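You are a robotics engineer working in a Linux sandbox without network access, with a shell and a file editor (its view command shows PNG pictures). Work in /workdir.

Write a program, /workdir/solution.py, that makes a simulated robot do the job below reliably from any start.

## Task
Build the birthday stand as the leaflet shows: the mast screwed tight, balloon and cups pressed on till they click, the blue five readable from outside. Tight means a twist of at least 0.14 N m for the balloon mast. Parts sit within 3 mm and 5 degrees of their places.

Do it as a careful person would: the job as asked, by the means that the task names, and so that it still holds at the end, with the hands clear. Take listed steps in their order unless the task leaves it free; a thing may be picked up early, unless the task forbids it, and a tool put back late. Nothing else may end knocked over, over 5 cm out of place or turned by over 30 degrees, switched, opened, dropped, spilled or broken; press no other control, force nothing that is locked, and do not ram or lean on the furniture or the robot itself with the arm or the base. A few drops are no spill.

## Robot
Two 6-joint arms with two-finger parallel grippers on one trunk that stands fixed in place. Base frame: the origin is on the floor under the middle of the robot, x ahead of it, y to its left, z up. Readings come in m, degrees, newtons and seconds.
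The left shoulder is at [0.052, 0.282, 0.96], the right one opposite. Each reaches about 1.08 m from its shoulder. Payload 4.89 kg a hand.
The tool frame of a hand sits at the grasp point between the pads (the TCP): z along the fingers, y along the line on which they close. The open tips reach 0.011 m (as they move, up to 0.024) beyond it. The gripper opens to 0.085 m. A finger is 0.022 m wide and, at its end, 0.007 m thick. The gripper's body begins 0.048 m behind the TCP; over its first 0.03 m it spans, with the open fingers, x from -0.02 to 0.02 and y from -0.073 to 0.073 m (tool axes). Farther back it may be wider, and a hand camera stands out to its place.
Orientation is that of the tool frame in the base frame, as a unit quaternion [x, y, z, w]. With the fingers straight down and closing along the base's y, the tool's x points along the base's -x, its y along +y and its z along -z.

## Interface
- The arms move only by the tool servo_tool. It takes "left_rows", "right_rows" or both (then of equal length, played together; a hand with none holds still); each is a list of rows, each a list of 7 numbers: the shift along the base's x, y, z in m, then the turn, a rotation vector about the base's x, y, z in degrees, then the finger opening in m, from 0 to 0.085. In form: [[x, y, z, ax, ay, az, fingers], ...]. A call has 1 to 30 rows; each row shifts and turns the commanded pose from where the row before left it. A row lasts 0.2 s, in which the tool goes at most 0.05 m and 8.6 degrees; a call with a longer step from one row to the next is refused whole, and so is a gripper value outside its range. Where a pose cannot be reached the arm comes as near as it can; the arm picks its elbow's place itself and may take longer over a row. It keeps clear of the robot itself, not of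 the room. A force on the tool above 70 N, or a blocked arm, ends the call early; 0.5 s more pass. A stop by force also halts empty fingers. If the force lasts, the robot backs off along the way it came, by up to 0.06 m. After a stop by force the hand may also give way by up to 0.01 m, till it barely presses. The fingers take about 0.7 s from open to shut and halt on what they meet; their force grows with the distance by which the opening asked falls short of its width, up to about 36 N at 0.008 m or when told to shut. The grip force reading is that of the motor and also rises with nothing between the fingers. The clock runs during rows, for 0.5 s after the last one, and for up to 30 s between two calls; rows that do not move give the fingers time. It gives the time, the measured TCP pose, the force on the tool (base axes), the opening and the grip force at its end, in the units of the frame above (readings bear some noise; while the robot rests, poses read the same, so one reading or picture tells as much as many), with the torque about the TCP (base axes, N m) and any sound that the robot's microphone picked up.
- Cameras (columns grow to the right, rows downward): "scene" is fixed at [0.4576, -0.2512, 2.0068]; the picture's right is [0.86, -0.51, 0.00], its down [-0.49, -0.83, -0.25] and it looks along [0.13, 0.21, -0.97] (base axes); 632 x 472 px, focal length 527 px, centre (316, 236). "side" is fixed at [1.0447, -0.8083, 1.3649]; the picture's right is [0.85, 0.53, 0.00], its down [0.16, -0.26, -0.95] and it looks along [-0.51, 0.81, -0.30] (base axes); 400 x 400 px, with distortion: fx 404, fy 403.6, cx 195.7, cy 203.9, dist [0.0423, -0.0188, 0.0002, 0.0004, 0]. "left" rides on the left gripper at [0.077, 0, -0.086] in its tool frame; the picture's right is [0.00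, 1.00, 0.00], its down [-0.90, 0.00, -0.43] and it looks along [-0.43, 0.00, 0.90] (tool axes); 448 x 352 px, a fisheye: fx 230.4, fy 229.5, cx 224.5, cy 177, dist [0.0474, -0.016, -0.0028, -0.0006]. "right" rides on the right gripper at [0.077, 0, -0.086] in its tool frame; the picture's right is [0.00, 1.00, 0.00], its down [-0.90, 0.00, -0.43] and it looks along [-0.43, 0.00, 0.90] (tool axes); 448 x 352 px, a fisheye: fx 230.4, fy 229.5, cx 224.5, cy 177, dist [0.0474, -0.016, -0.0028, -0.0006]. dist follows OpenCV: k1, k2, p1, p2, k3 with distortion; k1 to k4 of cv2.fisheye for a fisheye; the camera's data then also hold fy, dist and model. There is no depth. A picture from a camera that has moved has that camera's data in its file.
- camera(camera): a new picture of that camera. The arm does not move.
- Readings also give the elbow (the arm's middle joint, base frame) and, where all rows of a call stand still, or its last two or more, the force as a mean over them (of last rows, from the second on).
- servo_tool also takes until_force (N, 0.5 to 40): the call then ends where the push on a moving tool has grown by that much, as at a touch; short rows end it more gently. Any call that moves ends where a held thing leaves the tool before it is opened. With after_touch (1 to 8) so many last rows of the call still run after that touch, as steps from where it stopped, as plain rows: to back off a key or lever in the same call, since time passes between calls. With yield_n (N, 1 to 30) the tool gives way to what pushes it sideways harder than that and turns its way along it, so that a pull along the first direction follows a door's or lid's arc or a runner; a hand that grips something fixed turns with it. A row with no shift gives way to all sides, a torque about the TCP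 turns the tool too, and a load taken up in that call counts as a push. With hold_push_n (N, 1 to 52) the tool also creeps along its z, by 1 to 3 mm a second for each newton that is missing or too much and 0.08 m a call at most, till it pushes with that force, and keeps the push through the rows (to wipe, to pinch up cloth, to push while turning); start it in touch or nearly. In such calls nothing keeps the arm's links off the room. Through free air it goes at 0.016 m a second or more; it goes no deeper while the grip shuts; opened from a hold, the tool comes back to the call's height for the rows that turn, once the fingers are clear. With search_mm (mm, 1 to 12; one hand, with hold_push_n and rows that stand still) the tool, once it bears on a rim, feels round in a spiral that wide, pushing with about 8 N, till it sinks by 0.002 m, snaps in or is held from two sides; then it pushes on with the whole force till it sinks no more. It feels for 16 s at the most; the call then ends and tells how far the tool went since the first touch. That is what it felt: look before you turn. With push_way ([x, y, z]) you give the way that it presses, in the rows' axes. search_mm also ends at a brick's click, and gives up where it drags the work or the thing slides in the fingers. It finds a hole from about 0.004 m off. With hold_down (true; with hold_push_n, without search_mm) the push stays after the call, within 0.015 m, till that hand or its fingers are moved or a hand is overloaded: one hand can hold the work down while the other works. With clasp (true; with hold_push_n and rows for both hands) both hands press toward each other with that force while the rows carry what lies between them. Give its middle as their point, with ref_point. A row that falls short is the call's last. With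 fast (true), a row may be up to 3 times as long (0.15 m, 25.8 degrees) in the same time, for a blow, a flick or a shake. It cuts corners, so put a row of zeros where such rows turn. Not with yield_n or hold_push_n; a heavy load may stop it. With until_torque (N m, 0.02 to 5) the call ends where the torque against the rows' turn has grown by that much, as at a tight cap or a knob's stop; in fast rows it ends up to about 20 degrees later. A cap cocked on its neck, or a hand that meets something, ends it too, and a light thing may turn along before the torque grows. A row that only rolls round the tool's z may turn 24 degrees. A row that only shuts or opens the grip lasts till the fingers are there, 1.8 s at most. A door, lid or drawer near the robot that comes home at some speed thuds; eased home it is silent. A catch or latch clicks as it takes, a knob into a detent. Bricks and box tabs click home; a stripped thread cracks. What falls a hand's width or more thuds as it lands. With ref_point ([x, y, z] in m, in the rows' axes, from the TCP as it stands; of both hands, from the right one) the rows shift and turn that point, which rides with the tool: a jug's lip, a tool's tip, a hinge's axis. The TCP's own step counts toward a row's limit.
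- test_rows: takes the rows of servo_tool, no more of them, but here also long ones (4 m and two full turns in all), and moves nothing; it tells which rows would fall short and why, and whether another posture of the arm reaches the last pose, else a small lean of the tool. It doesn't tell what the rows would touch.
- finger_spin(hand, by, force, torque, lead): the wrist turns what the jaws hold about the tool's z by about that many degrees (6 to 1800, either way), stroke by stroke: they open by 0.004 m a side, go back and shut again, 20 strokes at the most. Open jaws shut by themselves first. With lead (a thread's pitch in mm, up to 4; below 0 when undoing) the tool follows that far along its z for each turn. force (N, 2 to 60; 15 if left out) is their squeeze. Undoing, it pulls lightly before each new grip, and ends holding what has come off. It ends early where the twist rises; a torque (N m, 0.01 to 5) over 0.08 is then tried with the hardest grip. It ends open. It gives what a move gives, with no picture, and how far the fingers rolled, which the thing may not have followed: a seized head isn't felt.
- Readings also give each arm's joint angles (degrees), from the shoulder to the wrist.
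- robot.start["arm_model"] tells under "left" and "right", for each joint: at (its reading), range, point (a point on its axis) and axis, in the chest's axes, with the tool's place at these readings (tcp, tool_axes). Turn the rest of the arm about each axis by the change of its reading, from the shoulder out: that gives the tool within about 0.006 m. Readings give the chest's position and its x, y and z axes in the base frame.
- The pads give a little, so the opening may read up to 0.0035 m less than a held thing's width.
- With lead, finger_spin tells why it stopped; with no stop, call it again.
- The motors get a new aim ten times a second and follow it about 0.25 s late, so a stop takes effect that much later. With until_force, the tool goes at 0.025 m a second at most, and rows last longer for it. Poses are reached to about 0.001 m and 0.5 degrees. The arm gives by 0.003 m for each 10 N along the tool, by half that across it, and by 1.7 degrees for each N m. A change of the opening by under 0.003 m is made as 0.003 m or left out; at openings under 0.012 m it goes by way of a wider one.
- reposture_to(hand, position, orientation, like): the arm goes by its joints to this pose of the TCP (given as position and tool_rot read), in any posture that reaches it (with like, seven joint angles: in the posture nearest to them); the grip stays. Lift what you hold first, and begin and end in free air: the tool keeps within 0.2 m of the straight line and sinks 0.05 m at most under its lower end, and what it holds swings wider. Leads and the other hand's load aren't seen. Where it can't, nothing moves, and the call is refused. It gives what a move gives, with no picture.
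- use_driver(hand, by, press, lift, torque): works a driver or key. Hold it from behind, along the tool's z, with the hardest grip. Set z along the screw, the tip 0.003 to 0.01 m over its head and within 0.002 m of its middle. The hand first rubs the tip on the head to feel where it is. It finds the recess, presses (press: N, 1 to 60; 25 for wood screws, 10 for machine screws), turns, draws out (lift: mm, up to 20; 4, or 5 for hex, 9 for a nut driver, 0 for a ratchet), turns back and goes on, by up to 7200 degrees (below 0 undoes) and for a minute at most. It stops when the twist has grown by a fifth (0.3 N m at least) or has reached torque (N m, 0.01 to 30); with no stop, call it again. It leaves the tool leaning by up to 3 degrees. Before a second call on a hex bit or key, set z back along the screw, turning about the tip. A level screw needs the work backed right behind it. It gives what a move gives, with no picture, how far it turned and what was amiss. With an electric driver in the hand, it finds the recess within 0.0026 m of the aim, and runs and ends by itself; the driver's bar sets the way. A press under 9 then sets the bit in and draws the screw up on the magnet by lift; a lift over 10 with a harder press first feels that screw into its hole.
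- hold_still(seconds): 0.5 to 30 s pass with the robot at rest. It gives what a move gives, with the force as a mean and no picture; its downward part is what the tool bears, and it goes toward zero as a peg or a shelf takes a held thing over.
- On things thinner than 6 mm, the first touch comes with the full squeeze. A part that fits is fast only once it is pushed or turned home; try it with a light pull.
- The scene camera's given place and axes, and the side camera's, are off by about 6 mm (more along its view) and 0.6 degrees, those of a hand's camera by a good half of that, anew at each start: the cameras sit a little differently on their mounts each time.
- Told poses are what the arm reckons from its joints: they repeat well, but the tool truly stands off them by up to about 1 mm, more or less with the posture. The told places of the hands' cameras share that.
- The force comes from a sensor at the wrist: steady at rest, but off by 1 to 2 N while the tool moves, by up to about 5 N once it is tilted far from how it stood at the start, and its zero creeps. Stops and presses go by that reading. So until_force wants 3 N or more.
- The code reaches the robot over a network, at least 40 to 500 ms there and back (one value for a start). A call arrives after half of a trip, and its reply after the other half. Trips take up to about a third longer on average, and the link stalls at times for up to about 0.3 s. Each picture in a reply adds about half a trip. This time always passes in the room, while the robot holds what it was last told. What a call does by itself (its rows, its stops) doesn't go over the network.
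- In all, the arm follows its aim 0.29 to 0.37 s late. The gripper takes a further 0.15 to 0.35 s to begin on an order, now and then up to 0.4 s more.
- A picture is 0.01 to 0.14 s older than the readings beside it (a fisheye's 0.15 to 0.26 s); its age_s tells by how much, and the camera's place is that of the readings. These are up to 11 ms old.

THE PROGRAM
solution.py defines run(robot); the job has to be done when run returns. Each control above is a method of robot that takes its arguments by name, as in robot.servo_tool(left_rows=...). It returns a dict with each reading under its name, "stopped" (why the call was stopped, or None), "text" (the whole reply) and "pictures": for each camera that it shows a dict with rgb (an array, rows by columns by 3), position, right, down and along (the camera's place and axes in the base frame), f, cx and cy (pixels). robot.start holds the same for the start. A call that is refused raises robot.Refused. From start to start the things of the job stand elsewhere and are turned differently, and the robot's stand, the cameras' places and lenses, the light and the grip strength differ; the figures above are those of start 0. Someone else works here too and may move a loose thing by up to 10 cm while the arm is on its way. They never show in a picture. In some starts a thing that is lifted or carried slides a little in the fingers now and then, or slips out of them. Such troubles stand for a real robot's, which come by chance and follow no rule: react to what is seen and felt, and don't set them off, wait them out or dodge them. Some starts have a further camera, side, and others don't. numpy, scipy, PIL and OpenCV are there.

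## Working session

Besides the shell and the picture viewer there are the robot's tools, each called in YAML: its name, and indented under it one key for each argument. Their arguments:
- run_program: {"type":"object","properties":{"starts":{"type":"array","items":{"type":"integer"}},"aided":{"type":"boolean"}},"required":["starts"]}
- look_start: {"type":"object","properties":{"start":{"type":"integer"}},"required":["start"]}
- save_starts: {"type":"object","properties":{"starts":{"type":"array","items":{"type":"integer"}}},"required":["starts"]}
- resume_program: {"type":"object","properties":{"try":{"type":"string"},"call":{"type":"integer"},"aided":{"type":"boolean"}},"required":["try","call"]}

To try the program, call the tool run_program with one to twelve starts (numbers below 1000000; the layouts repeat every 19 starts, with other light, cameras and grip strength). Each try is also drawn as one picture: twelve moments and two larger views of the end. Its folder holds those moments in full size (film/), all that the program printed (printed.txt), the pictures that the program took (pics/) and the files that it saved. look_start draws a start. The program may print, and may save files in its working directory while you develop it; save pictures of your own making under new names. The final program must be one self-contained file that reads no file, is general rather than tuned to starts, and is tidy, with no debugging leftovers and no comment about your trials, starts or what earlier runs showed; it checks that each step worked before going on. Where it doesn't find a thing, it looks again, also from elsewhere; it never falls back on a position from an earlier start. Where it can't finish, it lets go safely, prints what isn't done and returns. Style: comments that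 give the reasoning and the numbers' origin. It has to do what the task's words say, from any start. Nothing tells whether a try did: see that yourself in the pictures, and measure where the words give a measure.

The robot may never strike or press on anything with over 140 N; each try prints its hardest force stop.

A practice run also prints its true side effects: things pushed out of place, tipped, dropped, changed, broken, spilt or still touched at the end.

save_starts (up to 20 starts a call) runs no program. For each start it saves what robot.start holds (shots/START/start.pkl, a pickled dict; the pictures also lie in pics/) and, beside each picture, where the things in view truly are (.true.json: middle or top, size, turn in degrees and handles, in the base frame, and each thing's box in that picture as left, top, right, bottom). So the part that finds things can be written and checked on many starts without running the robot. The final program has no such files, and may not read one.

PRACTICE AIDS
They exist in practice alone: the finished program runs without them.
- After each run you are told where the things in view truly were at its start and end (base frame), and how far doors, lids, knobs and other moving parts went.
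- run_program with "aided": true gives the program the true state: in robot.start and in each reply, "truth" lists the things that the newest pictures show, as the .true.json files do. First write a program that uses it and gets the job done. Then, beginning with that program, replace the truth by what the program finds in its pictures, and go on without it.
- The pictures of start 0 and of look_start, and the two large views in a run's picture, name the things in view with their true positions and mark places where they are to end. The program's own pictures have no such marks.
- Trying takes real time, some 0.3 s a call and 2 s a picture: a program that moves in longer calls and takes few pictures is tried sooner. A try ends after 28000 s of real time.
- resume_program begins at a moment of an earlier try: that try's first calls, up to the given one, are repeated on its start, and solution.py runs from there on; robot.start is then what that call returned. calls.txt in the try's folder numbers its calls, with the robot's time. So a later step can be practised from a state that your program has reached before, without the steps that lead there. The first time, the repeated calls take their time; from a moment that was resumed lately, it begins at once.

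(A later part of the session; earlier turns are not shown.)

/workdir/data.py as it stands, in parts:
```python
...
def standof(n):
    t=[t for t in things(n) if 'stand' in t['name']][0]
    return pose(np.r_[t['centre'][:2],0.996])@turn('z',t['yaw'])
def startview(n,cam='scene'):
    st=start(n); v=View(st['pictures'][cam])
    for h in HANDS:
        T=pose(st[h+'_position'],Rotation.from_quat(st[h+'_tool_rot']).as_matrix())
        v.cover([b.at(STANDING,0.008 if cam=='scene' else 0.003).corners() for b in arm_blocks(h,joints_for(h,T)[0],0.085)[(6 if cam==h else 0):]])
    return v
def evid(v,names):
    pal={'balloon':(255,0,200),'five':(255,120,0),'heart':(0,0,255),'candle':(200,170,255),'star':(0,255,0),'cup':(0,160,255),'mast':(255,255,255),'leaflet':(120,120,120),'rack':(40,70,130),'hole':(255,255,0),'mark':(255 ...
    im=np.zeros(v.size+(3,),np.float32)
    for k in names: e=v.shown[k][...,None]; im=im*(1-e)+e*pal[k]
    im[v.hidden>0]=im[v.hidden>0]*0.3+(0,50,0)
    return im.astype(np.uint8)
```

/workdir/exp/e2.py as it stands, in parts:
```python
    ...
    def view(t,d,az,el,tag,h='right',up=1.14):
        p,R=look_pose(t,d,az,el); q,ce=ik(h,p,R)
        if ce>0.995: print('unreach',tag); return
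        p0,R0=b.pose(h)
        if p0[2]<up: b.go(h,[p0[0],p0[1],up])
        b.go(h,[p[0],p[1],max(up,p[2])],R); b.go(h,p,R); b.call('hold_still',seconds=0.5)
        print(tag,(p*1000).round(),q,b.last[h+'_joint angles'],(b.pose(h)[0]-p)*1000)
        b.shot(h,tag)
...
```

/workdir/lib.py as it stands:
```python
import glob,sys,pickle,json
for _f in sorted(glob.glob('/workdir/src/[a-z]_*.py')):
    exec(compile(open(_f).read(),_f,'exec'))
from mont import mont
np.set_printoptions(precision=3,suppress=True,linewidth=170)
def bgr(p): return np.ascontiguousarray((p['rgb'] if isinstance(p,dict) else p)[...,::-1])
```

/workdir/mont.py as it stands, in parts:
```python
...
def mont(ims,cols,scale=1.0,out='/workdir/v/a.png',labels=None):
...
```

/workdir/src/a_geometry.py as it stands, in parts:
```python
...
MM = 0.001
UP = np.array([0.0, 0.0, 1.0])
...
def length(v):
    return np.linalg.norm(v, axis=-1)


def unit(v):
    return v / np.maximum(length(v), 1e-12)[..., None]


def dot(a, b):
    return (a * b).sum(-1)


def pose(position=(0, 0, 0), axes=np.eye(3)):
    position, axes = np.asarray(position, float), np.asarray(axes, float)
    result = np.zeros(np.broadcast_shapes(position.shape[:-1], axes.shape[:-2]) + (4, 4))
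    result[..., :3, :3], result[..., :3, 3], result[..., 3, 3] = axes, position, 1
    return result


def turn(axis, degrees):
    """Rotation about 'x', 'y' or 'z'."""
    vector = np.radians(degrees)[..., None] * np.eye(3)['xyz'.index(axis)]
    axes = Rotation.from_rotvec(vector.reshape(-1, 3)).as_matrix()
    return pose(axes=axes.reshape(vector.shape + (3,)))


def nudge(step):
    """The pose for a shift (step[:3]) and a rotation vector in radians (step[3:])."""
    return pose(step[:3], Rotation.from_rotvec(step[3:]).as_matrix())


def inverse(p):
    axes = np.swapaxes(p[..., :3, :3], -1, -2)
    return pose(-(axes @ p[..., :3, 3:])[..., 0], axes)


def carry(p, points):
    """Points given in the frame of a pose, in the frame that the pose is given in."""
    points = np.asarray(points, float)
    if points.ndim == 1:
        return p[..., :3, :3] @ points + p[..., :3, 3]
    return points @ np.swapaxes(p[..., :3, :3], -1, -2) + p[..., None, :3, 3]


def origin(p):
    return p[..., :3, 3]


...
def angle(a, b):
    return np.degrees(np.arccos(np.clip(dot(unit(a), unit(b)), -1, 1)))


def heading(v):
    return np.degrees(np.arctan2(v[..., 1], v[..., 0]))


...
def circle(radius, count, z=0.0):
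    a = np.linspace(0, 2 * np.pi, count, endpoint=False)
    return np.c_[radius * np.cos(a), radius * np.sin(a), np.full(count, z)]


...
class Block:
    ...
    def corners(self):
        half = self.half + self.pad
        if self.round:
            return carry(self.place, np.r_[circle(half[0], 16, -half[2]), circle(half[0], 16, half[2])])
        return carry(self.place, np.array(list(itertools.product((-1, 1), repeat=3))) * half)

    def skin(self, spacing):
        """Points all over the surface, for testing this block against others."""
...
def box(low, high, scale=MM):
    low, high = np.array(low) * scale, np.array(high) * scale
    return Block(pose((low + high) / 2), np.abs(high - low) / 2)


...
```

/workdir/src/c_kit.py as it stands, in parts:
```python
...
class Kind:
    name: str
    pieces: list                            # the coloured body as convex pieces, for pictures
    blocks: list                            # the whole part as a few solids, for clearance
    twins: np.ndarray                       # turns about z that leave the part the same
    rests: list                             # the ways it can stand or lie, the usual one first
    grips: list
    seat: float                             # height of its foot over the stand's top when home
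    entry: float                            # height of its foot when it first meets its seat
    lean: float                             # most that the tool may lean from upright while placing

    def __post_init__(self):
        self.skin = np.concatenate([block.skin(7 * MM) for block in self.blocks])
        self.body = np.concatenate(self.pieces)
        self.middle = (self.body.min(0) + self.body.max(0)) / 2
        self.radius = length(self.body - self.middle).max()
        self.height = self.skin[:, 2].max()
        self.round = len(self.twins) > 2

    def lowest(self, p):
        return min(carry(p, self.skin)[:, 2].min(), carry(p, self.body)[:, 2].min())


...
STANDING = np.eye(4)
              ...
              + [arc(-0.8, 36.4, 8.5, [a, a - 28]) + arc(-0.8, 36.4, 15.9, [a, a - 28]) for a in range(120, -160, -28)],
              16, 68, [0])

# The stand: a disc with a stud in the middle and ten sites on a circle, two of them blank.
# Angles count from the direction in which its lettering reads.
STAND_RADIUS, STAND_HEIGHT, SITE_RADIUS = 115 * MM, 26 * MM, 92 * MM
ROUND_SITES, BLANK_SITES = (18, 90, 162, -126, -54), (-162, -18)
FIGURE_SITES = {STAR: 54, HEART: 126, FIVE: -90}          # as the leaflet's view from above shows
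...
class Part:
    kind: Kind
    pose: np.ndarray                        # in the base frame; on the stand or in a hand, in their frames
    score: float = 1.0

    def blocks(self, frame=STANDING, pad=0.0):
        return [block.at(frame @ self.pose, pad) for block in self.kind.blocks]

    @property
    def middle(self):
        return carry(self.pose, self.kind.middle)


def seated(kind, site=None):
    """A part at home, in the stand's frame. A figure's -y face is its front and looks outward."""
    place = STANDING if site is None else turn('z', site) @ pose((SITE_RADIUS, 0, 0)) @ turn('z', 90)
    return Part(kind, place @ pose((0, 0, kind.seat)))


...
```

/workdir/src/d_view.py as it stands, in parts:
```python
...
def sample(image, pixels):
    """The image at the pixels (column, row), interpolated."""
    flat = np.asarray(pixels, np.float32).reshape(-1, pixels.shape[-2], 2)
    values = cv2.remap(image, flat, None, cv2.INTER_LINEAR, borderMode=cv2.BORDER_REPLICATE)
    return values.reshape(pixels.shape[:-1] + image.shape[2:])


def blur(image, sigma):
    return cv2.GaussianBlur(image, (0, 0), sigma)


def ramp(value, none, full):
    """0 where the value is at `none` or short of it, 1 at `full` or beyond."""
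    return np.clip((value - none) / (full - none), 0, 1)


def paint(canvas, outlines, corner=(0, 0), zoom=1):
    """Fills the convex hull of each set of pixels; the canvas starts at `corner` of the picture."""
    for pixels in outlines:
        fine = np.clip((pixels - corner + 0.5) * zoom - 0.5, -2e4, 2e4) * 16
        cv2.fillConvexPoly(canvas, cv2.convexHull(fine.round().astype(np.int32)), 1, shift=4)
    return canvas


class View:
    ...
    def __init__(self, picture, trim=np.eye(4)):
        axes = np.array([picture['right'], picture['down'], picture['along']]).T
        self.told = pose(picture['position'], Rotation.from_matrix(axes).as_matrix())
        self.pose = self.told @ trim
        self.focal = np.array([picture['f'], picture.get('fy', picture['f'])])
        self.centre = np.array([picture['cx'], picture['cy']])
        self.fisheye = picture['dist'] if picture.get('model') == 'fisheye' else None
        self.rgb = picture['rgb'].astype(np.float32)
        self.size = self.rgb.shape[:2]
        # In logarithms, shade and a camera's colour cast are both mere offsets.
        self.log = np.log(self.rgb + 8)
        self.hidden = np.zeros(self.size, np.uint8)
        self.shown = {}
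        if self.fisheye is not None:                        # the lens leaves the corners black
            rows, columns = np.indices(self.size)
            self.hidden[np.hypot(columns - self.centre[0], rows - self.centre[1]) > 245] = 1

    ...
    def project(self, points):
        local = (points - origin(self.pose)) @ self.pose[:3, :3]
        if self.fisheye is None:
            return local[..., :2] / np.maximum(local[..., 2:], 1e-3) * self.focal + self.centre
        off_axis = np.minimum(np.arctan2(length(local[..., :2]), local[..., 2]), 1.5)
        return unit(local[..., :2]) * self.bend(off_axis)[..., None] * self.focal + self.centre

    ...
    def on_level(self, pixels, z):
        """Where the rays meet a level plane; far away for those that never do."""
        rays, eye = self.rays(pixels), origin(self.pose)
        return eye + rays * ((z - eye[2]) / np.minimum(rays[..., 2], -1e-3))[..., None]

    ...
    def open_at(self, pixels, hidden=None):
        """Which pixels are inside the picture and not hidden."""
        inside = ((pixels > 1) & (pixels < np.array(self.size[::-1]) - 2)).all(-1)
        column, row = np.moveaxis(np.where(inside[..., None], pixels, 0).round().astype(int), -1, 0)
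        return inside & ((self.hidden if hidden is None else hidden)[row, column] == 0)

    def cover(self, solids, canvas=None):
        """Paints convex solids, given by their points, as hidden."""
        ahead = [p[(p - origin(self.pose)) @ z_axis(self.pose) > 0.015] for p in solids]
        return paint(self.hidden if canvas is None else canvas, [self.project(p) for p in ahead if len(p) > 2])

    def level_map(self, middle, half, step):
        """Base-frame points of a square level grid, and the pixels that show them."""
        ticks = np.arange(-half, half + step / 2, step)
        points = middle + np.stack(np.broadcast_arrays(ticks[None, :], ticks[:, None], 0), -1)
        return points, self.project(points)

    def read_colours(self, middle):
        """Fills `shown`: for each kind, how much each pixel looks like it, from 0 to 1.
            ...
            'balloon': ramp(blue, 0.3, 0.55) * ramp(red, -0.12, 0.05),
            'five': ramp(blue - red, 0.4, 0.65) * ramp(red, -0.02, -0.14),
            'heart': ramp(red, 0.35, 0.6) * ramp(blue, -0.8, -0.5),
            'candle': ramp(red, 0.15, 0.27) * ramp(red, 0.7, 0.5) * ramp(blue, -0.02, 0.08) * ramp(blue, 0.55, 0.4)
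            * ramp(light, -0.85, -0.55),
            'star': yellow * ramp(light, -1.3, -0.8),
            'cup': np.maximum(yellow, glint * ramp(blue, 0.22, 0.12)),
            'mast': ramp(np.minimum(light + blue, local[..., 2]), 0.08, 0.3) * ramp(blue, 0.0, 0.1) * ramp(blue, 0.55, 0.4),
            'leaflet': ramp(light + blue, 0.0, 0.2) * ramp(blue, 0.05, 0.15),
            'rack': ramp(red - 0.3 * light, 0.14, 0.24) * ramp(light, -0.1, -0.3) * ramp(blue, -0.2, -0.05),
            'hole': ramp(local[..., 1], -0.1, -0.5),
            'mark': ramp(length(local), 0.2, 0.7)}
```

View /workdir/v/a.png

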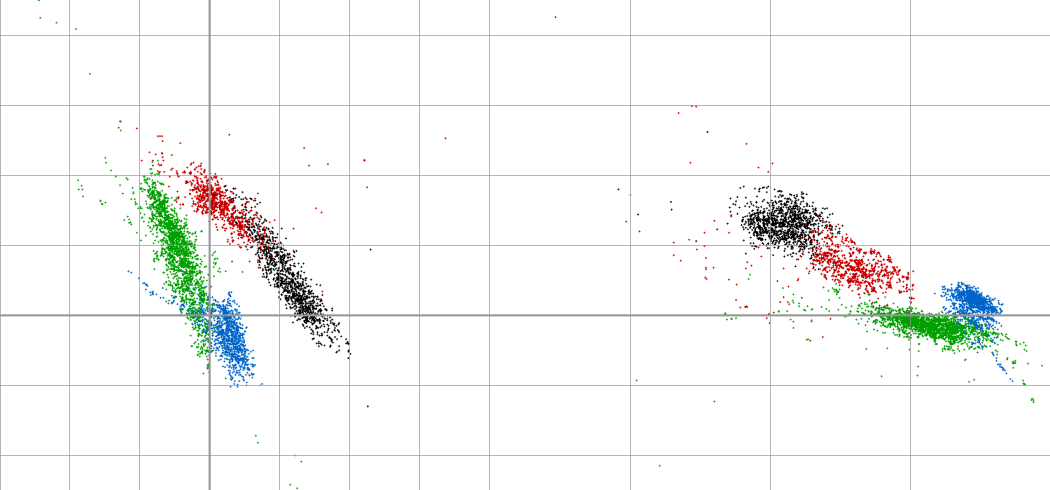

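```bash
cd /workdir && python3 - <<'E'
s=open('src/d_view.py').read()
s=s.replace("""ramp(red - 0.3 * light, 0.14, 0.24) * ramp(light, -0.1, -0.3) * ramp(blue, -0.2, -0.05),""",
"""ramp(red + 0.35 * blue - 0.1 * light, 0.03, 0.07) * ramp(light, 0.1, 0.0) * ramp(blue, 0.4, 0.3),""")
s=s.replace("""            'leaflet': ramp(light + blue, 0.0, 0.2) * ramp(blue, 0.05, 0.15),
""","""            'leaflet': cv2.morphologyEx(ramp(light + blue, 0.0, 0.2) * ramp(blue, 0.05, 0.15), cv2.MORPH_CLOSE,
                                        cv2.getStructuringElement(cv2.MORPH_ELLIPSE, (window, window))),
""")
open('src/d_view.py','w').write(s)
s=open('src/c_kit.py').read()
s=s.replace("""    rests: list                             # the ways it can stand or lie, the usual one first
    grips: list
    seat: float                             # height of its foot over the stand's top when home
    entry: float                            # height of its foot when it first meets its seat
    lean: float                             # most that the tool may lean from upright while placing

    def __post_init__(self):
        self.skin = np.concatenate([block.skin(7 * MM) for block in self.blocks])
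        self.body = np.concatenate(self.pieces)
        self.middle = (self.body.min(0) + self.body.max(0)) / 2
        self.radius = length(self.body - self.middle).max()
        self.height = self.skin[:, 2].max()
        self.round = len(self.twins) > 2

    def lowest(self, p):
        return min(carry(p, self.skin)[:, 2].min(), carry(p, self.body)[:, 2].min())
""","""    rests: list                             # the ways it can stand or lie, the usual one first
    grips: list = ()
    seat: float = 0.0                       # height of its foot over the stand's top when home
    entry: float = 0.0                      # height of its foot when it first meets its seat
    lean: float = 0.0                       # most that the tool may lean from upright while placing

    def __post_init__(self):
        self.body = np.concatenate(self.pieces)
        self.skin = np.concatenate([block.skin(7 * MM) for block in self.blocks]) if self.grips else self.body
        self.middle = (self.body.min(0) + self.body.max(0)) / 2
        self.radius = length(self.body - self.middle).max()
        self.round = len(self.twins) > 2

    def lowest(self, p):
        return carry(p, self.skin)[:, 2].min()
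""")
s=s.replace("""# The stand: a disc""","""

def rack(half_length, half_width):
    board = box((-half_length, -half_width, 0), (half_length, half_width, RACK_HEIGHT / MM))
    return Kind('rack', [board.corners()], [board], turn('z', [0, 180]), [STANDING])


RACK_HEIGHT, RACK_FLOOR = 19 * MM, 5 * MM   # a rack's top, and the bottom of its holes
RACKS = rack(140, 53), rack(75, 35)
# The leaflet is an A3 sheet leaning back at 60 degrees; its solid takes in the prop behind it.
LEAFLET = Kind('leaflet', [box((-210, 0, 0), (210, 300, 0)).at(turn('x', 60)).corners()],
               [box((-210, 0, -150), (210, 300, 0)).at(turn('x', 60))], turn('z', [0]), [STANDING])

# The stand: a disc""").replace("16, 68, [0])\n\n\n\n","16, 68, [0])\n\n\n")
s=s.replace("""    @property
    def middle(self):""","""    def pieces(self, frame=STANDING):
        return [carry(frame @ self.pose, piece) for piece in self.kind.pieces]

    @property
    def middle(self):""")
s=s.replace("""def seated(kind, site=None):
    \"\"\"A part at home, in the stand's frame. A figure's -y face is its front and looks outward.\"\"\"
    place = STANDING if site is None else turn('z', site) @ pose((SITE_RADIUS, 0, 0)) @ turn('z', 90)
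    return Part(kind, place @ pose((0, 0, kind.seat)))
""","""def site_pose(site):
    \"\"\"A site in the stand's frame. Its -y axis, and so a figure's front, looks outward.\"\"\"
    return turn('z', site) @ pose((SITE_RADIUS, 0, 0)) @ turn('z', 90)


def hole_at(site):
    \"\"\"A hole's mouth, as a flat part in the stand's frame.\"\"\"
    mouth = circle(7.85 * MM, 20) if site in ROUND_SITES else box((-8, -6.25, 0), (8, 6.25, 0)).corners()
    return Part(Kind('hole', [mouth], [], turn('z', [0]), []), site_pose(site))


HOLES = [hole_at(site) for site in (*ROUND_SITES, *FIGURE_SITES.values())]


def seated(kind, site=None):
    \"\"\"A part at home, in the stand's frame.\"\"\"
    return Part(kind, (STANDING if site is None else site_pose(site)) @ pose((0, 0, kind.seat)))
""")
open('src/c_kit.py','w').write(s)
E
cat > src/e_find.py <<'E'

# ---------------------------------------------------------------------------------------------
# Finding things: first roughly, by colour and outline, then closely, by their edges
# ---------------------------------------------------------------------------------------------

def find_stand(view, middle, half):
    """The stand's pose from its rim and its ring of sites, sought within `half` of `middle`, or None."""
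    step = 2 * MM
    points, pixels = view.level_map(middle, half + STAND_RADIUS + 0.01, step)
    level = blur(sample(view.log, pixels), 1.0)
    slope = cv2.Sobel(level, -1, 1, 0) + 1j * cv2.Sobel(level, -1, 0, 1)
    # Squaring the slope makes an edge count the same whichever side of it is brighter.
    edges = (slope ** 2).sum(-1) / ((np.abs(slope) ** 2).sum(-1) + 0.04) * view.open_at(pixels)
    ticks = np.arange(-62, 63) * step
    offset = ticks[None, :] + 1j * ticks[:, None]
    ring = np.exp(-0.5 * ((np.abs(offset) - STAND_RADIUS) / step) ** 2)
    kernel = ring * np.exp(2j * np.angle(offset)) / ring.sum()
    rim = cv2.filter2D(edges.real, -1, kernel.real) + cv2.filter2D(edges.imag, -1, kernel.imag)
    peaks = np.argwhere(rim == ndimage.maximum_filter(rim, 5))
    peaks = peaks[np.argsort(-rim[tuple(peaks.T)])[:6]]

    # Each used site shows a hole or a part; the blank ones and the wood between the sites are plain.
    marks = blur(view.shown['mark'], 3 * MM * view.scale(middle))
    used = np.array([origin(hole.pose) for hole in HOLES])
    plain = origin(site_pose(np.array([*BLANK_SITES * 4, *range(0, 360, 36)], float)))
    turns = turn('z', np.arange(0, 360, 1.5))
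    best, best_score = None, 0.45
    for row, column in peaks:
        guesses = pose(points[row, column]) @ turns
        score = rim[row, column]
        for sites, sign in ((used, 1), (plain, -1)):
            at = view.project(carry(guesses, sites))
            seen = view.open_at(at)
            score = score + sign * (np.minimum(sample(marks, at), 0.6) * seen).sum(1) / (seen.sum(1) + 1)
        if score.max() > best_score:
            best, best_score = guesses[score.argmax()], score.max()
    return best


def resting(kind, turned_as, middle, ground):
    """The pose of a part turned in some way, with its middle over a point and resting on the ground."""
    p = pose(middle - carry(turned_as, kind.middle)) @ turned_as
    return pose((0, 0, ground(kind, p) - kind.lowest(p))) @ p


def match(view, shown, hidden, kind, turns, middle, reach, ground):
    """Slides the outline for each way of resting over the picture near `middle`; gives the best Part.

    Its score is the overlap over the union of outline and colour, which also punishes colour that
    spills out round the outline.
    """
    radius, rim = 22, 30                                    # every part is drawn to the same size, px
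    zoom = radius / (kind.radius * view.scale(middle))
    slack = int(reach * view.scale(middle) * zoom) + 1
    centre = view.project(middle)
    ticks = np.arange(-rim - slack, rim + slack + 1) / zoom
    pixels = centre + np.stack(np.meshgrid(ticks, ticks), -1)
    seen = view.open_at(pixels, hidden).astype(np.float32)
    colour = sample(shown if zoom > 0.7 else blur(shown, 0.4 / zoom), pixels) * seen
    best = Part(kind, pose(middle), 0.0)
    for turned_as in turns:
        p = resting(kind, turned_as, middle, ground)
        at = view.project(carry(p, kind.middle))
        fine = paint(np.zeros((2 * (2 * rim + 1),) * 2, np.uint8), map(view.project, Part(kind, p).pieces()),
                     at + 0.5 - (rim + 0.5) / zoom, 2 * zoom)
        inside = cv2.resize(fine.astype(np.float32), None, fx=0.5, fy=0.5, interpolation=cv2.INTER_AREA)
        halo = cv2.dilate(inside, np.ones((9, 9), np.uint8)) - inside
        overlap, spill, area = (cv2.matchTemplate(a, b, cv2.TM_CCORR)
                                for a, b in ((colour, inside), (colour, halo), (seen, inside)))
        score = overlap / (0.7 * area + 0.3 * inside.sum() + spill + 1e-6)
        row, column = np.unravel_index(score.argmax(), score.shape)
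        if score.max() > best.score:
            spot = view.on_level(pixels[rim + row, rim + column], carry(p, kind.middle)[2])
            best = Part(kind, resting(kind, turned_as, spot, ground), float(score.max()))
    return best


def match_any_way(view, shown, hidden, kind, middle, ground):
    """Tries every way of resting and every heading, then the best one more finely."""
    best = None
    for rest in kind.rests:
        upright = abs(rest[2, 2]) > 0.99
        headings = np.arange(0, 360 / len(kind.twins) if upright else 360, 15)
        found = match(view, shown, hidden, kind, turn('z', headings) @ rest, middle, 0.6 * kind.radius, ground)
        if rest is not kind.rests[0]:
            found.score *= 0.88                             # an odd way of lying has to be plainly better
        if best is None or found.score > best.score:
            best, plain = found, upright and kind.round
    if best.score < 0.2:
        return best
    turns = turn('z', [0] if plain else np.arange(-9, 10, 3)) @ pose(axes=best.pose[:3, :3])
    return match(view, shown, hidden, kind, turns, best.middle, 0.15 * kind.radius, ground)


def detect(view, kind, hidden, allowed, ground, level, tries):
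    """Parts of a kind, best first, from the strongest patches of its colour among the allowed pixels."""
    shown = view.shown[kind.name]
    left = shown * allowed * (hidden == 0)
    if not left.any():
        return []
    scale = view.scale(view.on_level(ndimage.center_of_mass(allowed)[::-1], level))
    shrink = min(1.0, 12 / (kind.radius * scale))
    found = []
    for _ in range(tries):
        density = blur(cv2.resize(left, None, fx=shrink, fy=shrink, interpolation=cv2.INTER_AREA),
                       0.3 * kind.radius * scale * shrink)
        if density.max() < 0.08:
            break
        peak = (np.array(np.unravel_index(density.argmax(), density.shape))[::-1] + 0.5) / shrink - 0.5
        middle = view.on_level(peak, level + carry(kind.rests[0], kind.middle)[2] - kind.lowest(kind.rests[0]))
        part = match_any_way(view, shown, hidden, kind, middle, ground)
        spent = np.zeros(view.size, np.uint8)
        cv2.circle(spent, tuple(int(v) for v in peak), int(0.4 * kind.radius * scale) + 1, 1, -1)
        if part.score > 0.2:
            view.cover(part.pieces(), spent)
            if all(length(part.middle - other.middle) > 15 * MM for other in found):
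                found.append(part)
        left = left * (cv2.dilate(spent, np.ones((5, 5), np.uint8)) == 0)
    return sorted(found, key=lambda part: -part.score)


def outline(view, pieces, hidden):
    """Base-frame points along the visible outline of convex pieces, with its outward normals in the picture."""
    points, normals, hulls = [], [], [view.project(piece) for piece in pieces]
    for piece, pixels in zip(pieces, hulls):
        order = cv2.convexHull(pixels.astype(np.float32), returnPoints=False)[:, 0]
        following = np.roll(order, -1)
        sides = pixels[following] - pixels[order]
        ends = np.r_[0, np.cumsum(length(sides))]
        where = np.interp(np.arange(0.5, ends[-1], 1.5), ends, np.arange(len(ends)))
        side, share = where.astype(int), (where % 1)[:, None]
        points.append(piece[order[side]] * (1 - share) + piece[following[side]] * share)
        normals.append(unit(sides[side] @ [[0, -1], [1, 0]]))
    points, normals = np.concatenate(points), np.concatenate(normals)
    pixels = view.project(points)
    keep = view.open_at(pixels + 2 * normals, hidden) & view.open_at(pixels - 2 * normals, hidden)
    if len(pieces) > 1 and keep.any():                      # drop the seams between the pieces
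        corner = pixels[keep].min(0) - 5
        union = paint(np.zeros((3 * (pixels[keep].max(0) + 5 - corner)).astype(int)[::-1], np.uint8), hulls, corner, 3)
        for out in (0.7, 2.0):
            keep &= sample(union, ((pixels + out * normals - corner + 0.5) * 3 - 0.5).round()) == 0
    return points[keep], normals[keep]


def edge_offsets(view, shown, pixels, normals, reach):
    """How far along each normal the picture's edge lies, and how sure that is (0 to 1).

    The edge is the steepest change of colour across which the part's own colour ends.
    """
    ticks = np.arange(-reach - 2.5, reach + 2.6, 0.5)
    line = pixels[:, None] + ticks[:, None] * normals[:, None]
    colour, own = sample(view.rgb, line), sample(shown, line)
    steep = length(colour[:, 7:-3] - colour[:, 3:-7])
    own = ndimage.uniform_filter1d(own, 5, axis=1)
    drop = np.clip(own[:, 2:-8] - own[:, 8:-2], 0, 1)
    ticks = ticks[5:-5]
    rows = np.arange(len(pixels))
    at = (np.sqrt(steep) * (drop + 0.03) * np.exp(-0.5 * (ticks / reach) ** 2))[:, 1:-1].argmax(1) + 1
    near = np.clip(at[:, None] + np.arange(-3, 4), 0, len(ticks) - 1)
    share = np.maximum(steep[rows[:, None], near] - 0.7 * steep[rows, at, None], 0) + 1e-6
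    return (share * ticks[near]).sum(1) / share.sum(1), ramp(steep[rows, at], 4, 20) * ramp(drop[rows, at], 0.03, 0.35)


@dataclass
class Sighting:
    """A part to be fitted in a view, and the pixels that other things hide."""
    view: View
    part: Part
    hidden: np.ndarray
    weight: float = 1.0


def fit_edges(sightings, frames, sigmas, reaches=(8, 5, 3, 2)):
    """Finds the step that lays the outlines on the pictures' edges.

    frames(step) gives for each sighting the frame in which its part's pose counts, and sigmas say how
    far each number of the step is expected to stray from zero. Gives the step, the share of the
    visible outline that lies on an edge, and the number of points in that outline.
    """
    sigmas = np.r_[sigmas, 0.4]             # the last number: by how many pixels all outlines look swollen
    step = np.zeros(len(sigmas))
    for reach in reaches:
        marks = []
        for index, (s, frame) in enumerate(zip(sightings, frames(step[:-1]))):
            points, normals = outline(s.view, s.part.pieces(frame), s.hidden)
            if len(points):
                pixels = s.view.project(points)
                offsets, sure = edge_offsets(s.view, s.view.shown[s.part.kind.name], pixels, normals, reach)
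                marks.append((index, carry(inverse(frame), points), normals, dot(normals, pixels) + offsets, sure))
        if not marks:
            return step[:-1], 0.0, 0

        def misses(trial):
            placed = frames(trial[:-1])
            return trial[-1] + np.concatenate([dot(n, sightings[i].view.project(carry(placed[i], p))) - edge
                                               for i, p, n, edge, _ in marks])

        sure = np.concatenate([mark[-1] for mark in marks])
        weight = np.concatenate([np.full(len(mark[1]), sightings[mark[0]].weight) for mark in marks])
        for _ in range(3):
            miss = misses(step)
            slopes = np.stack([misses(step + d) - miss for d in np.diag(sigmas * 1e-3)], 1) * 1e3
            trust = 0.5 * weight * sure / (1 + (miss / (0.3 * reach)) ** 2)
            normal = slopes.T @ (trust[:, None] * slopes) + np.eye(len(step))
            step = step - sigmas * np.linalg.solve(normal, slopes.T @ (trust * miss) + step / sigmas)
    return step[:-1], float(np.average(sure * (np.abs(misses(step)) < 1.2), weights=weight)), len(sure)

E
cat >> data.py <<'E'
def drawpart(im,v,part,frame=STANDING,sc=1,col=(0,255,0),corner=(0,0),hidden=None):
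    p,_=outline(v,part.pieces(frame),np.zeros(v.size,np.uint8) if hidden is None else hidden)
    for u in v.project(p):
        x,y=((u-corner+0.5)*sc-0.5).round().astype(int)
        if 0<=y<im.shape[0] and 0<=x<im.shape[1]: im[y,x]=col
def crop(v,mid,half,size,parts=(),gamma=1):
    c=np.round(v.project(mid)-half); sc=size/(2*half)
    M=np.array([[sc,0,-c[0]*sc+0.5*sc-0.5],[0,sc,-c[1]*sc+0.5*sc-0.5]]); im=cv2.warpAffine(bgr(v.rgb.astype(np.uint8)),M,(size,size),flags=cv2.INTER_CUBIC)
    for p in parts: drawpart(im,v,p,sc=sc,corner=c)
    return im
E
cat > /tmp/t5.py <<'E'
import sys,time; sys.path[:0]=['/workdir']
from data import *
ims=[]; g=lambda k,p:0.97
for n in range(59):
    t0=time.time(); v=startview(n); S=standof(n); mid=v.on_level(v.centre,0.97); v.read_colours(mid)
    F=find_stand(v,mid+0.026*UP,0.4); t1=time.time()
    e='NONE' if F is None else '%.0f/%.0f'%(length(origin(F)-origin(S))*1000,heading((inverse(S)@F)[:3,0]))
    rows,cols=np.indices(v.size); P=v.on_level(np.stack([cols,rows],-1),0.97); al=(length(P-origin(S))<0.6)&(P[...,0]>0.26)
    L=detect(v,LEAFLET,v.hidden,al,g,0.97,2); t2=time.time()
    im=bgr(v.rgb.astype(np.uint8)); drawpart(im,v,L[0]); v.cover(L[0].pieces())
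    R=[detect(v,k,v.hidden,al,g,0.97,4) for k in RACKS]
    for r in R:
        if r: drawpart(im,v,r[0],col=(255,0,0) if r is R[0] else (255,255,0))
    print(n,e,'L',[round(l.score,2) for l in L],origin(L[0].pose)[:2],round(heading(L[0].pose[:3,0])),[[round(x.score,2) for x in r[:2]] for r in R],'t %.2f %.2f %.2f'%(t1-t0,t2-t1,time.time()-t2))
    ims.append(im)
mont(ims[:12],4,0.75)
E
python3 /tmp/t5.py
```

```text
0 5/2 L [0.81, 0.47] [0.778 0.157] -45 [[0.84, 0.62], [0.75, 0.69]] t 0.18 0.15 0.25
1 6/-141 L [0.81, 0.37] [0.734 0.19 ] -48 [[0.8, 0.68], [0.85, 0.72]] t 0.17 0.13 0.22
2 23/3 L [0.82, 0.56] [0.835 0.132] -48 [[0.77, 0.67], [0.83, 0.7]] t 0.13 0.13 0.23
3 10/0 L [0.89, 0.74] [0.816 0.104] -45 [[0.85, 0.75], [0.72, 0.69]] t 0.15 0.15 0.27
4 13/4 L [0.86, 0.62] [0.789 0.122] -33 [[0.8, 0.53], [0.81, 0.7]] t 0.15 0.15 0.27
5 18/3 L [0.77, 0.62] [0.87  0.212] -27 [[0.81, 0.64], [0.7, 0.67]] t 0.17 0.14 0.27
6 17/-3 L [0.86, 0.69] [0.75  0.171] -45 [[0.85, 0.63], [0.7, 0.68]] t 0.16 0.13 0.23
7 7/3 L [0.79, 0.66] [0.85  0.149] -45 [[0.83, 0.58], [0.8, 0.71]] t 0.16 0.15 0.26
8 14/2 L [0.83, 0.7] [0.911 0.118] -12 [[0.8, 0.58], [0.79, 0.68]] t 0.15 0.11 0.23
9 13/0 L [0.85, 0.57] [0.804 0.075] -48 [[0.87, 0.54], [0.7, 0.68]] t 0.15 0.13 0.24
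10 9/-2 L [0.79, 0.53] [0.84  0.134] -24 [[0.81, 0.55], [0.75, 0.71]] t 0.14 0.13 0.24
11 7/1 L [0.86, 0.41] [0.875 0.053] -45 [[0.89, 0.63], [0.86, 0.72]] t 0.13 0.12 0.25
12 11/1 L [0.8, 0.62] [0.865 0.129] -45 [[0.79, 0.51], [0.85, 0.68]] t 0.16 0.13 0.25
13 21/2 L [0.82, 0.44] [0.777 0.156] -45 [[0.85, 0.57], [0.67, 0.66]] t 0.13 0.14 0.25
14 12/-1 L [0.85, 0.49] [0.719 0.2  ] -45 [[0.8, 0.56], [0.8, 0.67]] t 0.15 0.13 0.25
15 9/2 L [0.78, 0.48] [0.917 0.088] -12 [[0.77, 0.66], [0.7, 0.66]] t 0.16 0.14 0.25
16 4/-3 L [0.89, 0.6] [0.793 0.157] -45 [[0.88, 0.58], [0.69, 0.69]] t 0.15 0.13 0.25
17 13/-2 L [0.81, 0.64] [0.797 0.119] -42 [[0.81, 0.63], [0.78, 0.74]] t 0.16 0.14 0.25
18 11/-1 L [0.74, 0.66] [0.769 0.008] -48 [[0.79, 0.63], [0.7, 0.66]] t 0.15 0.13 0.26
19 9/0 L [0.8, 0.43] [0.831 0.14 ] -21 [[0.79, 0.63], [0.84, 0.73]] t 0.16 0.14 0.25
20 11/3 L [0.89, 0.3] [0.728 0.191] -48 [[0.82, 0.67], [0.86, 0.72]] t 0.15 0.13 0.24
21 18/3 L [0.81, 0.56] [0.837 0.095] -45 [[0.84, 0.58], [0.78, 0.66]] t 0.13 0.14 0.27
22 15/2 L [0.82, 0.65] [0.884 0.102] -15 [[0.82, 0.6], [0.77, 0.75]] t 0.17 0.14 0.27
23 4/2 L [0.81, 0.62] [0.768 0.131] -36 [[0.82, 0.56], [0.7, 0.67]] t 0.15 0.15 0.27
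24 6/2 L [0.82, 0.51] [0.857 0.224] -45 [[0.87, 0.71], [0.73, 0.7]] t 0.14 0.14 0.28
25 14/-0 L [0.8, 0.6] [0.769 0.173] -45 [[0.87, 0.55], [0.84, 0.7]] t 0.15 0.14 0.26
26 14/3 L [0.85, 0.58] [0.845 0.151] -42 [[0.83, 0.55], [0.82, 0.7]] t 0.15 0.15 0.22
27 7/2 L [0.84, 0.24] [0.841 0.065] -39 [[0.87, 0.67], [0.72, 0.71]] t 0.12 0.14 0.26
28 10/-2 L [0.88, 0.34] [0.8   0.091] -51 [[0.78, 0.63], [0.8, 0.66]] t 0.13 0.12 0.22
29 21/0 L [0.78, 0.5] [0.945 0.129] -12 [[0.85, 0.52], [0.72, 0.69]] t 0.15 0.14 0.22
30 5/4 L [0.88, 0.43] [0.864 0.072] -45 [[0.9, 0.58], [0.75, 0.7]] t 0.14 0.14 0.25
31 5/-2 L [0.79, 0.41] [0.864 0.137] -48 [[0.87, 0.61], [0.87, 0.76]] t 0.16 0.14 0.25
32 11/-0 L [0.86, 0.58] [0.793 0.134] -45 [[0.87, 0.49], [0.69, 0.68]] t 0.16 0.14 0.25
33 5/-2 L [0.81, 0.64] [0.732 0.208] -45 [[0.83, 0.56], [0.7, 0.67]] t 0.15 0.14 0.26
34 19/2 L [0.83, 0.63] [0.734 0.12 ] -42 [[0.84, 0.52], [0.69, 0.68]] t 0.16 0.14 0.25
35 7/2 L [0.81, 0.56] [0.79  0.157] -42 [[0.81, 0.57], [0.8, 0.66]] t 0.16 0.15 0.26
36 14/-0 L [0.78, 0.39] [0.775 0.13 ] -45 [[0.8, 0.65], [0.86, 0.74]] t 0.17 0.14 0.26
37 359/21 L [0.84, 0.51] [0.76  0.012] -51 [[0.68, 0.64], [0.82, 0.75]] t 0.14 0.14 0.25
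38 9/0 L [0.9, 0.57] [0.786 0.159] -45 [[0.87, 0.64], [0.75, 0.71]] t 0.14 0.13 0.25
39 2/3 L [0.8, 0.45] [0.785 0.181] -27 [[0.65, 0.65], [0.85, 0.7]] t 0.16 0.13 0.22
40 8/-3 L [0.8, 0.48] [0.828 0.106] -45 [[0.77, 0.63], [0.71, 0.68]] t 0.13 0.14 0.27
41 11/2 L [0.81, 0.47] [0.833 0.118] -42 [[0.83, 0.47], [0.75, 0.68]] t 0.15 0.15 0.26
42 2/0 L [0.9, 0.54] [0.773 0.119] -39 [[0.86, 0.64], [0.84, 0.69]] t 0.14 0.15 0.26
43 12/2 L [0.81, 0.57] [0.863 0.217] -36 [[0.77, 0.65], [0.84, 0.66]] t 0.16 0.15 0.24
44 6/-3 L [0.88, 0.46] [0.78  0.151] -45 [[0.88, 0.39], [0.77, 0.69]] t 0.15 0.14 0.28
45 7/-1 L [0.87, 0.45] [0.845 0.145] -45 [[0.84, 0.69], [0.75, 0.7]] t 0.14 0.14 0.21
46 14/-2 L [0.84, 0.46] [0.829 0.078] -39 [[0.86, 0.41], [0.81, 0.72]] t 0.15 0.13 0.26
47 6/-2 L [0.82, 0.26] [0.808 0.074] -45 [[0.82, 0.55], [0.72, 0.67]] t 0.14 0.12 0.27
48 11/-2 L [0.89, 0.38] [0.786 0.146] -48 [[0.87, 0.55], [0.75, 0.69]] t 0.15 0.13 0.24
49 9/2 L [0.82, 0.55] [0.868 0.052] -45 [[0.88, 0.6], [0.7, 0.68]] t 0.16 0.14 0.25
50 10/1 L [0.85, 0.47] [0.877 0.142] -45 [[0.84, 0.71], [0.84, 0.7]] t 0.14 0.14 0.25
51 6/-0 L [0.86, 0.54] [0.783 0.163] -60 [[0.82, 0.62], [0.88, 0.68]] t 0.13 0.13 0.25
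52 10/-2 L [0.84, 0.58] [0.744 0.216] -42 [[0.7, 0.67], [0.68, 0.66]] t 0.14 0.15 0.25
53 5/2 L [0.86, 0.4] [0.725 0.128] -48 [[0.85, 0.6], [0.84, 0.69]] t 0.14 0.14 0.25
54 13/-1 L [0.82, 0.51] [0.797 0.165] -48 [[0.83, 0.62], [0.85, 0.71]] t 0.14 0.13 0.25
55 3/-3 L [0.88, 0.6] [0.797 0.125] -45 [[0.78, 0.51], [0.83, 0.68]] t 0.16 0.14 0.25
56 11/-3 L [0.83, 0.64] [0.767 0.004] -48 [[0.86, 0.61], [0.72, 0.69]] t 0.14 0.13 0.24
57 12/3 L [0.83, 0.49] [0.797 0.168] -45 [[0.89, 0.59], [0.83, 0.69]] t 0.13 0.13 0.24
58 7/-2 L [0.78, 0.29] [0.748 0.18 ] -48 [[0.77, 0.65], [0.86, 0.7]] t 0.15 0.11 0.23
```

View /workdir/v/a.png

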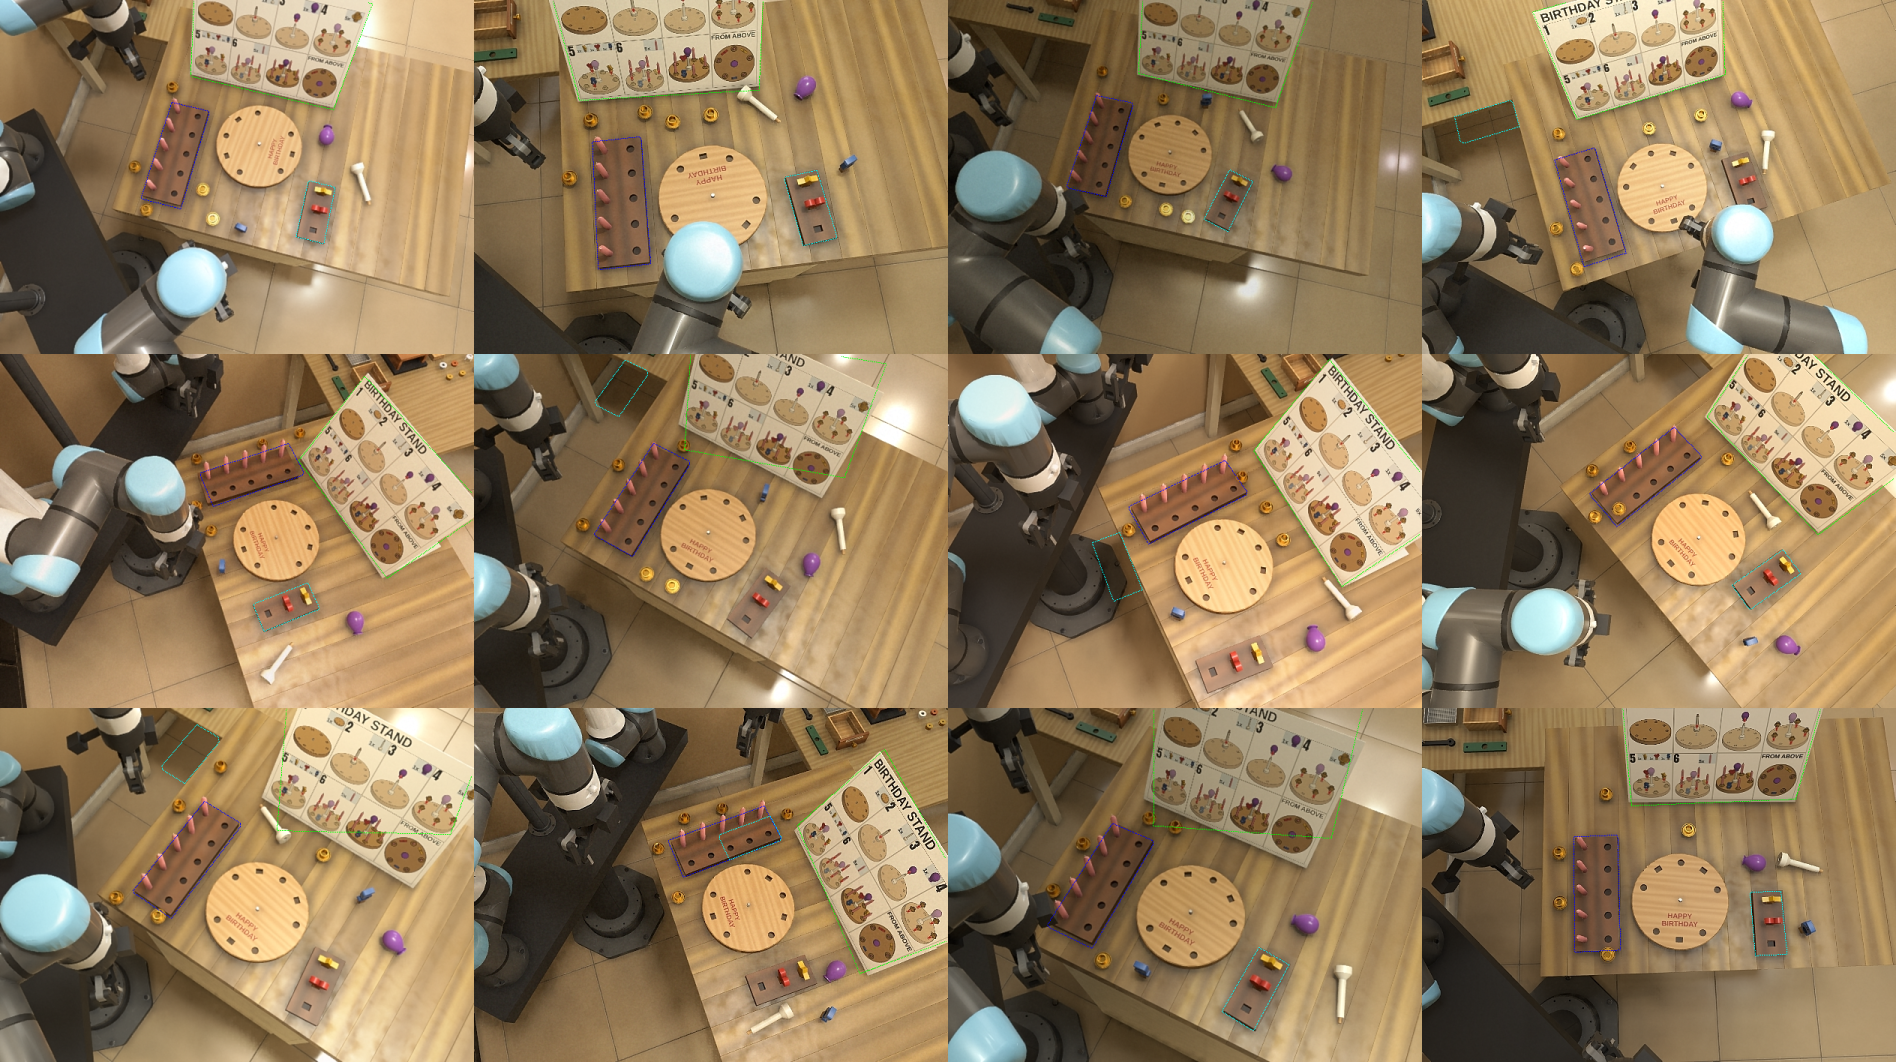

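```bash
cd /workdir && python3 - <<'E'
s=open('src/d_view.py').read()
s=s.replace("""            'leaflet': cv2.morphologyEx(ramp(light + blue, 0.0, 0.2) * ramp(blue, 0.05, 0.15), cv2.MORPH_CLOSE,
                                        cv2.getStructuringElement(cv2.MORPH_ELLIPSE, (window, window))),
""","""            'leaflet': cv2.morphologyEx(paper, cv2.MORPH_CLOSE, disc),
""")
s=s.replace("""        self.shown = {
            'balloon'""","""        # Glare on the floor is as pale as paper, but has no print on it.
        disc = cv2.getStructuringElement(cv2.MORPH_ELLIPSE, (window, window))
        paper = ramp(light + blue, 0.0, 0.2) * ramp(blue, 0.05, 0.15)
        paper = paper * cv2.dilate(blur(ramp(local[..., 2], -0.35, -0.6), 1.0) > 0.4 and 1, disc)
        self.shown = {
            'balloon'""").replace("cv2.dilate(blur(ramp(local[..., 2], -0.35, -0.6), 1.0) > 0.4 and 1, disc)","cv2.dilate(ramp(blur(local[..., 2], 1.0), -0.25, -0.4), disc)")
s=s.replace("ramp(light, 0.1, 0.0) * ramp(blue, 0.4, 0.3),","ramp(light, 0.1, 0.0) * ramp(light, -1.4, -1.0),")
open('src/d_view.py','w').write(s)
s=open('src/e_find.py').read()
s+='''
def settle(views, part, hiddens, about, sigmas, reaches=(8, 5, 3, 2)):
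    """Fits one part in several views. It may shift along and turn about the axes of the pose `about`."""
    sightings = [Sighting(view, part, hidden) for view, hidden in zip(views, hiddens)]
    sigmas = np.r_[sigmas[:3], np.radians(sigmas[3:])]
    moved = lambda step: about @ nudge(step) @ inverse(about)
    step, quality, count = fit_edges(sightings, lambda step: [moved(step)] * len(views), sigmas, reaches)
    return Part(part.kind, moved(step) @ part.pose, quality if count > 15 else 0.0)


def slide(view, part, hidden, reaches=(8, 5, 3, 2)):
    """Fits a part that can only shift and turn on the level."""
    return settle([view], part, [hidden], pose(part.middle), [0.02, 0.02, 1e-6, 1e-4, 1e-4, 10], reaches)

'''
open('src/e_find.py','w').write(s)
E
cat > /tmp/t5.py <<'E'
import sys,time; sys.path[:0]=['/workdir']
from data import *
ims=[]; g=lambda k,p:0.97; out={}
for n in range(59):
    t0=time.time(); v=startview(n); S=standof(n); mid=v.on_level(v.centre,0.97); v.read_colours(mid)
    rows,cols=np.indices(v.size); P=v.on_level(np.stack([cols,rows],-1),0.97); al=(length(P-origin(S))<0.6)&(P[...,0]>0.26)
    L=detect(v,LEAFLET,v.hidden,al,g,0.97,1)[0]
    L=match_any_way(v,v.shown['leaflet'],v.hidden,LEAFLET,L.middle,g)
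    F=slide(v,L,v.hidden,(20,12,6,3,2))
    im=bgr(v.rgb.astype(np.uint8)); drawpart(im,v,L,col=(0,0,255)); drawpart(im,v,F)
    d=origin(F.pose)-origin(S)
    out.setdefault(n%19,[]).append('%2d %.2f %.2f (%.3f %.3f %.0f) d%.0f'%(n,L.score,F.score,*origin(F.pose)[:2],heading(F.pose[:3,0]),1000*length(F.middle-L.middle)))
    ims.append(im)
    if n in (5,8,10,29): ims[-1]=np.hstack([im,evid(v,['leaflet'])])
for k in out: print(' | '.join(out[k]))
mont([ims[i] for i in (5,8,10,29)],2,0.6)
E
python3 /tmp/t5.py
```

```text
 0 0.85 0.84 (0.783 0.164 -45) d9 | 19 0.87 0.60 (0.780 0.158 -44) d7 | 38 0.91 0.97 (0.780 0.160 -45) d6 | 57 0.90 0.72 (0.801 0.165 -44) d8
 1 0.81 0.89 (0.739 0.195 -46) d8 | 20 0.89 0.89 (0.732 0.194 -46) d6 | 39 0.86 0.75 (0.744 0.191 -46) d7 | 58 0.78 0.92 (0.747 0.181 -46) d3
 2 0.84 0.83 (0.841 0.138 -45) d10 | 21 0.83 0.63 (0.834 0.093 -44) d3 | 40 0.80 0.88 (0.833 0.114 -45) d9
 3 0.90 0.90 (0.811 0.106 -45) d5 | 22 0.84 0.76 (0.817 0.100 -44) d8 | 41 0.89 0.87 (0.823 0.126 -45) d10
 4 0.87 0.70 (0.782 0.128 -36) d6 | 23 0.92 0.87 (0.769 0.130 -36) d2 | 42 0.91 0.91 (0.776 0.121 -37) d4
 5 0.85 0.70 (0.836 0.233 -46) d5 | 24 0.83 0.90 (0.857 0.226 -45) d2 | 43 0.85 0.77 (0.841 0.228 -46) d3
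 6 0.88 0.73 (0.752 0.174 -46) d4 | 25 0.88 0.89 (0.770 0.177 -45) d6 | 44 0.89 0.66 (0.775 0.164 -46) d13
 7 0.85 0.72 (0.848 0.151 -44) d8 | 26 0.86 0.69 (0.839 0.153 -43) d4 | 45 0.87 0.81 (0.850 0.147 -43) d5
 8 0.84 0.59 (0.838 0.109 -45) d5 | 27 0.85 0.77 (0.842 0.084 -46) d15 | 46 0.84 0.81 (0.830 0.090 -46) d10
 9 0.90 0.91 (0.813 0.069 -44) d3 | 28 0.89 0.78 (0.810 0.084 -45) d5 | 47 0.88 0.64 (0.811 0.075 -45) d14
10 0.86 0.76 (0.797 0.150 -46) d10 | 29 0.87 0.75 (0.768 0.148 -46) d9 | 48 0.89 0.92 (0.786 0.137 -46) d7
11 0.87 0.98 (0.875 0.059 -47) d5 | 30 0.91 0.84 (0.865 0.072 -46) d2 | 49 0.90 0.80 (0.862 0.056 -47) d12
12 0.88 0.87 (0.862 0.128 -45) d5 | 31 0.79 0.86 (0.874 0.142 -44) d11 | 50 0.85 0.86 (0.874 0.145 -44) d12
13 0.89 0.68 (0.775 0.151 -45) d5 | 32 0.87 0.84 (0.793 0.134 -45) d2 | 51 0.88 0.71 (0.806 0.143 -46) d4
14 0.91 0.81 (0.718 0.201 -44) d3 | 33 0.89 0.77 (0.736 0.207 -45) d3 | 52 0.88 0.80 (0.737 0.221 -45) d5
15 0.84 0.73 (0.716 0.132 -46) d7 | 34 0.87 0.67 (0.726 0.119 -45) d3 | 53 0.87 0.90 (0.730 0.129 -46) d5
16 0.90 0.84 (0.791 0.162 -44) d6 | 35 0.88 0.76 (0.782 0.163 -45) d6 | 54 0.82 0.95 (0.801 0.162 -45) d1
17 0.87 0.80 (0.791 0.121 -44) d6 | 36 0.78 0.94 (0.781 0.135 -45) d8 | 55 0.89 0.92 (0.794 0.126 -46) d3
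18 0.84 0.76 (0.766 0.016 -49) d11 | 37 0.85 0.92 (0.765 0.012 -48) d4 | 56 0.88 0.81 (0.764 0.009 -49) d5
```

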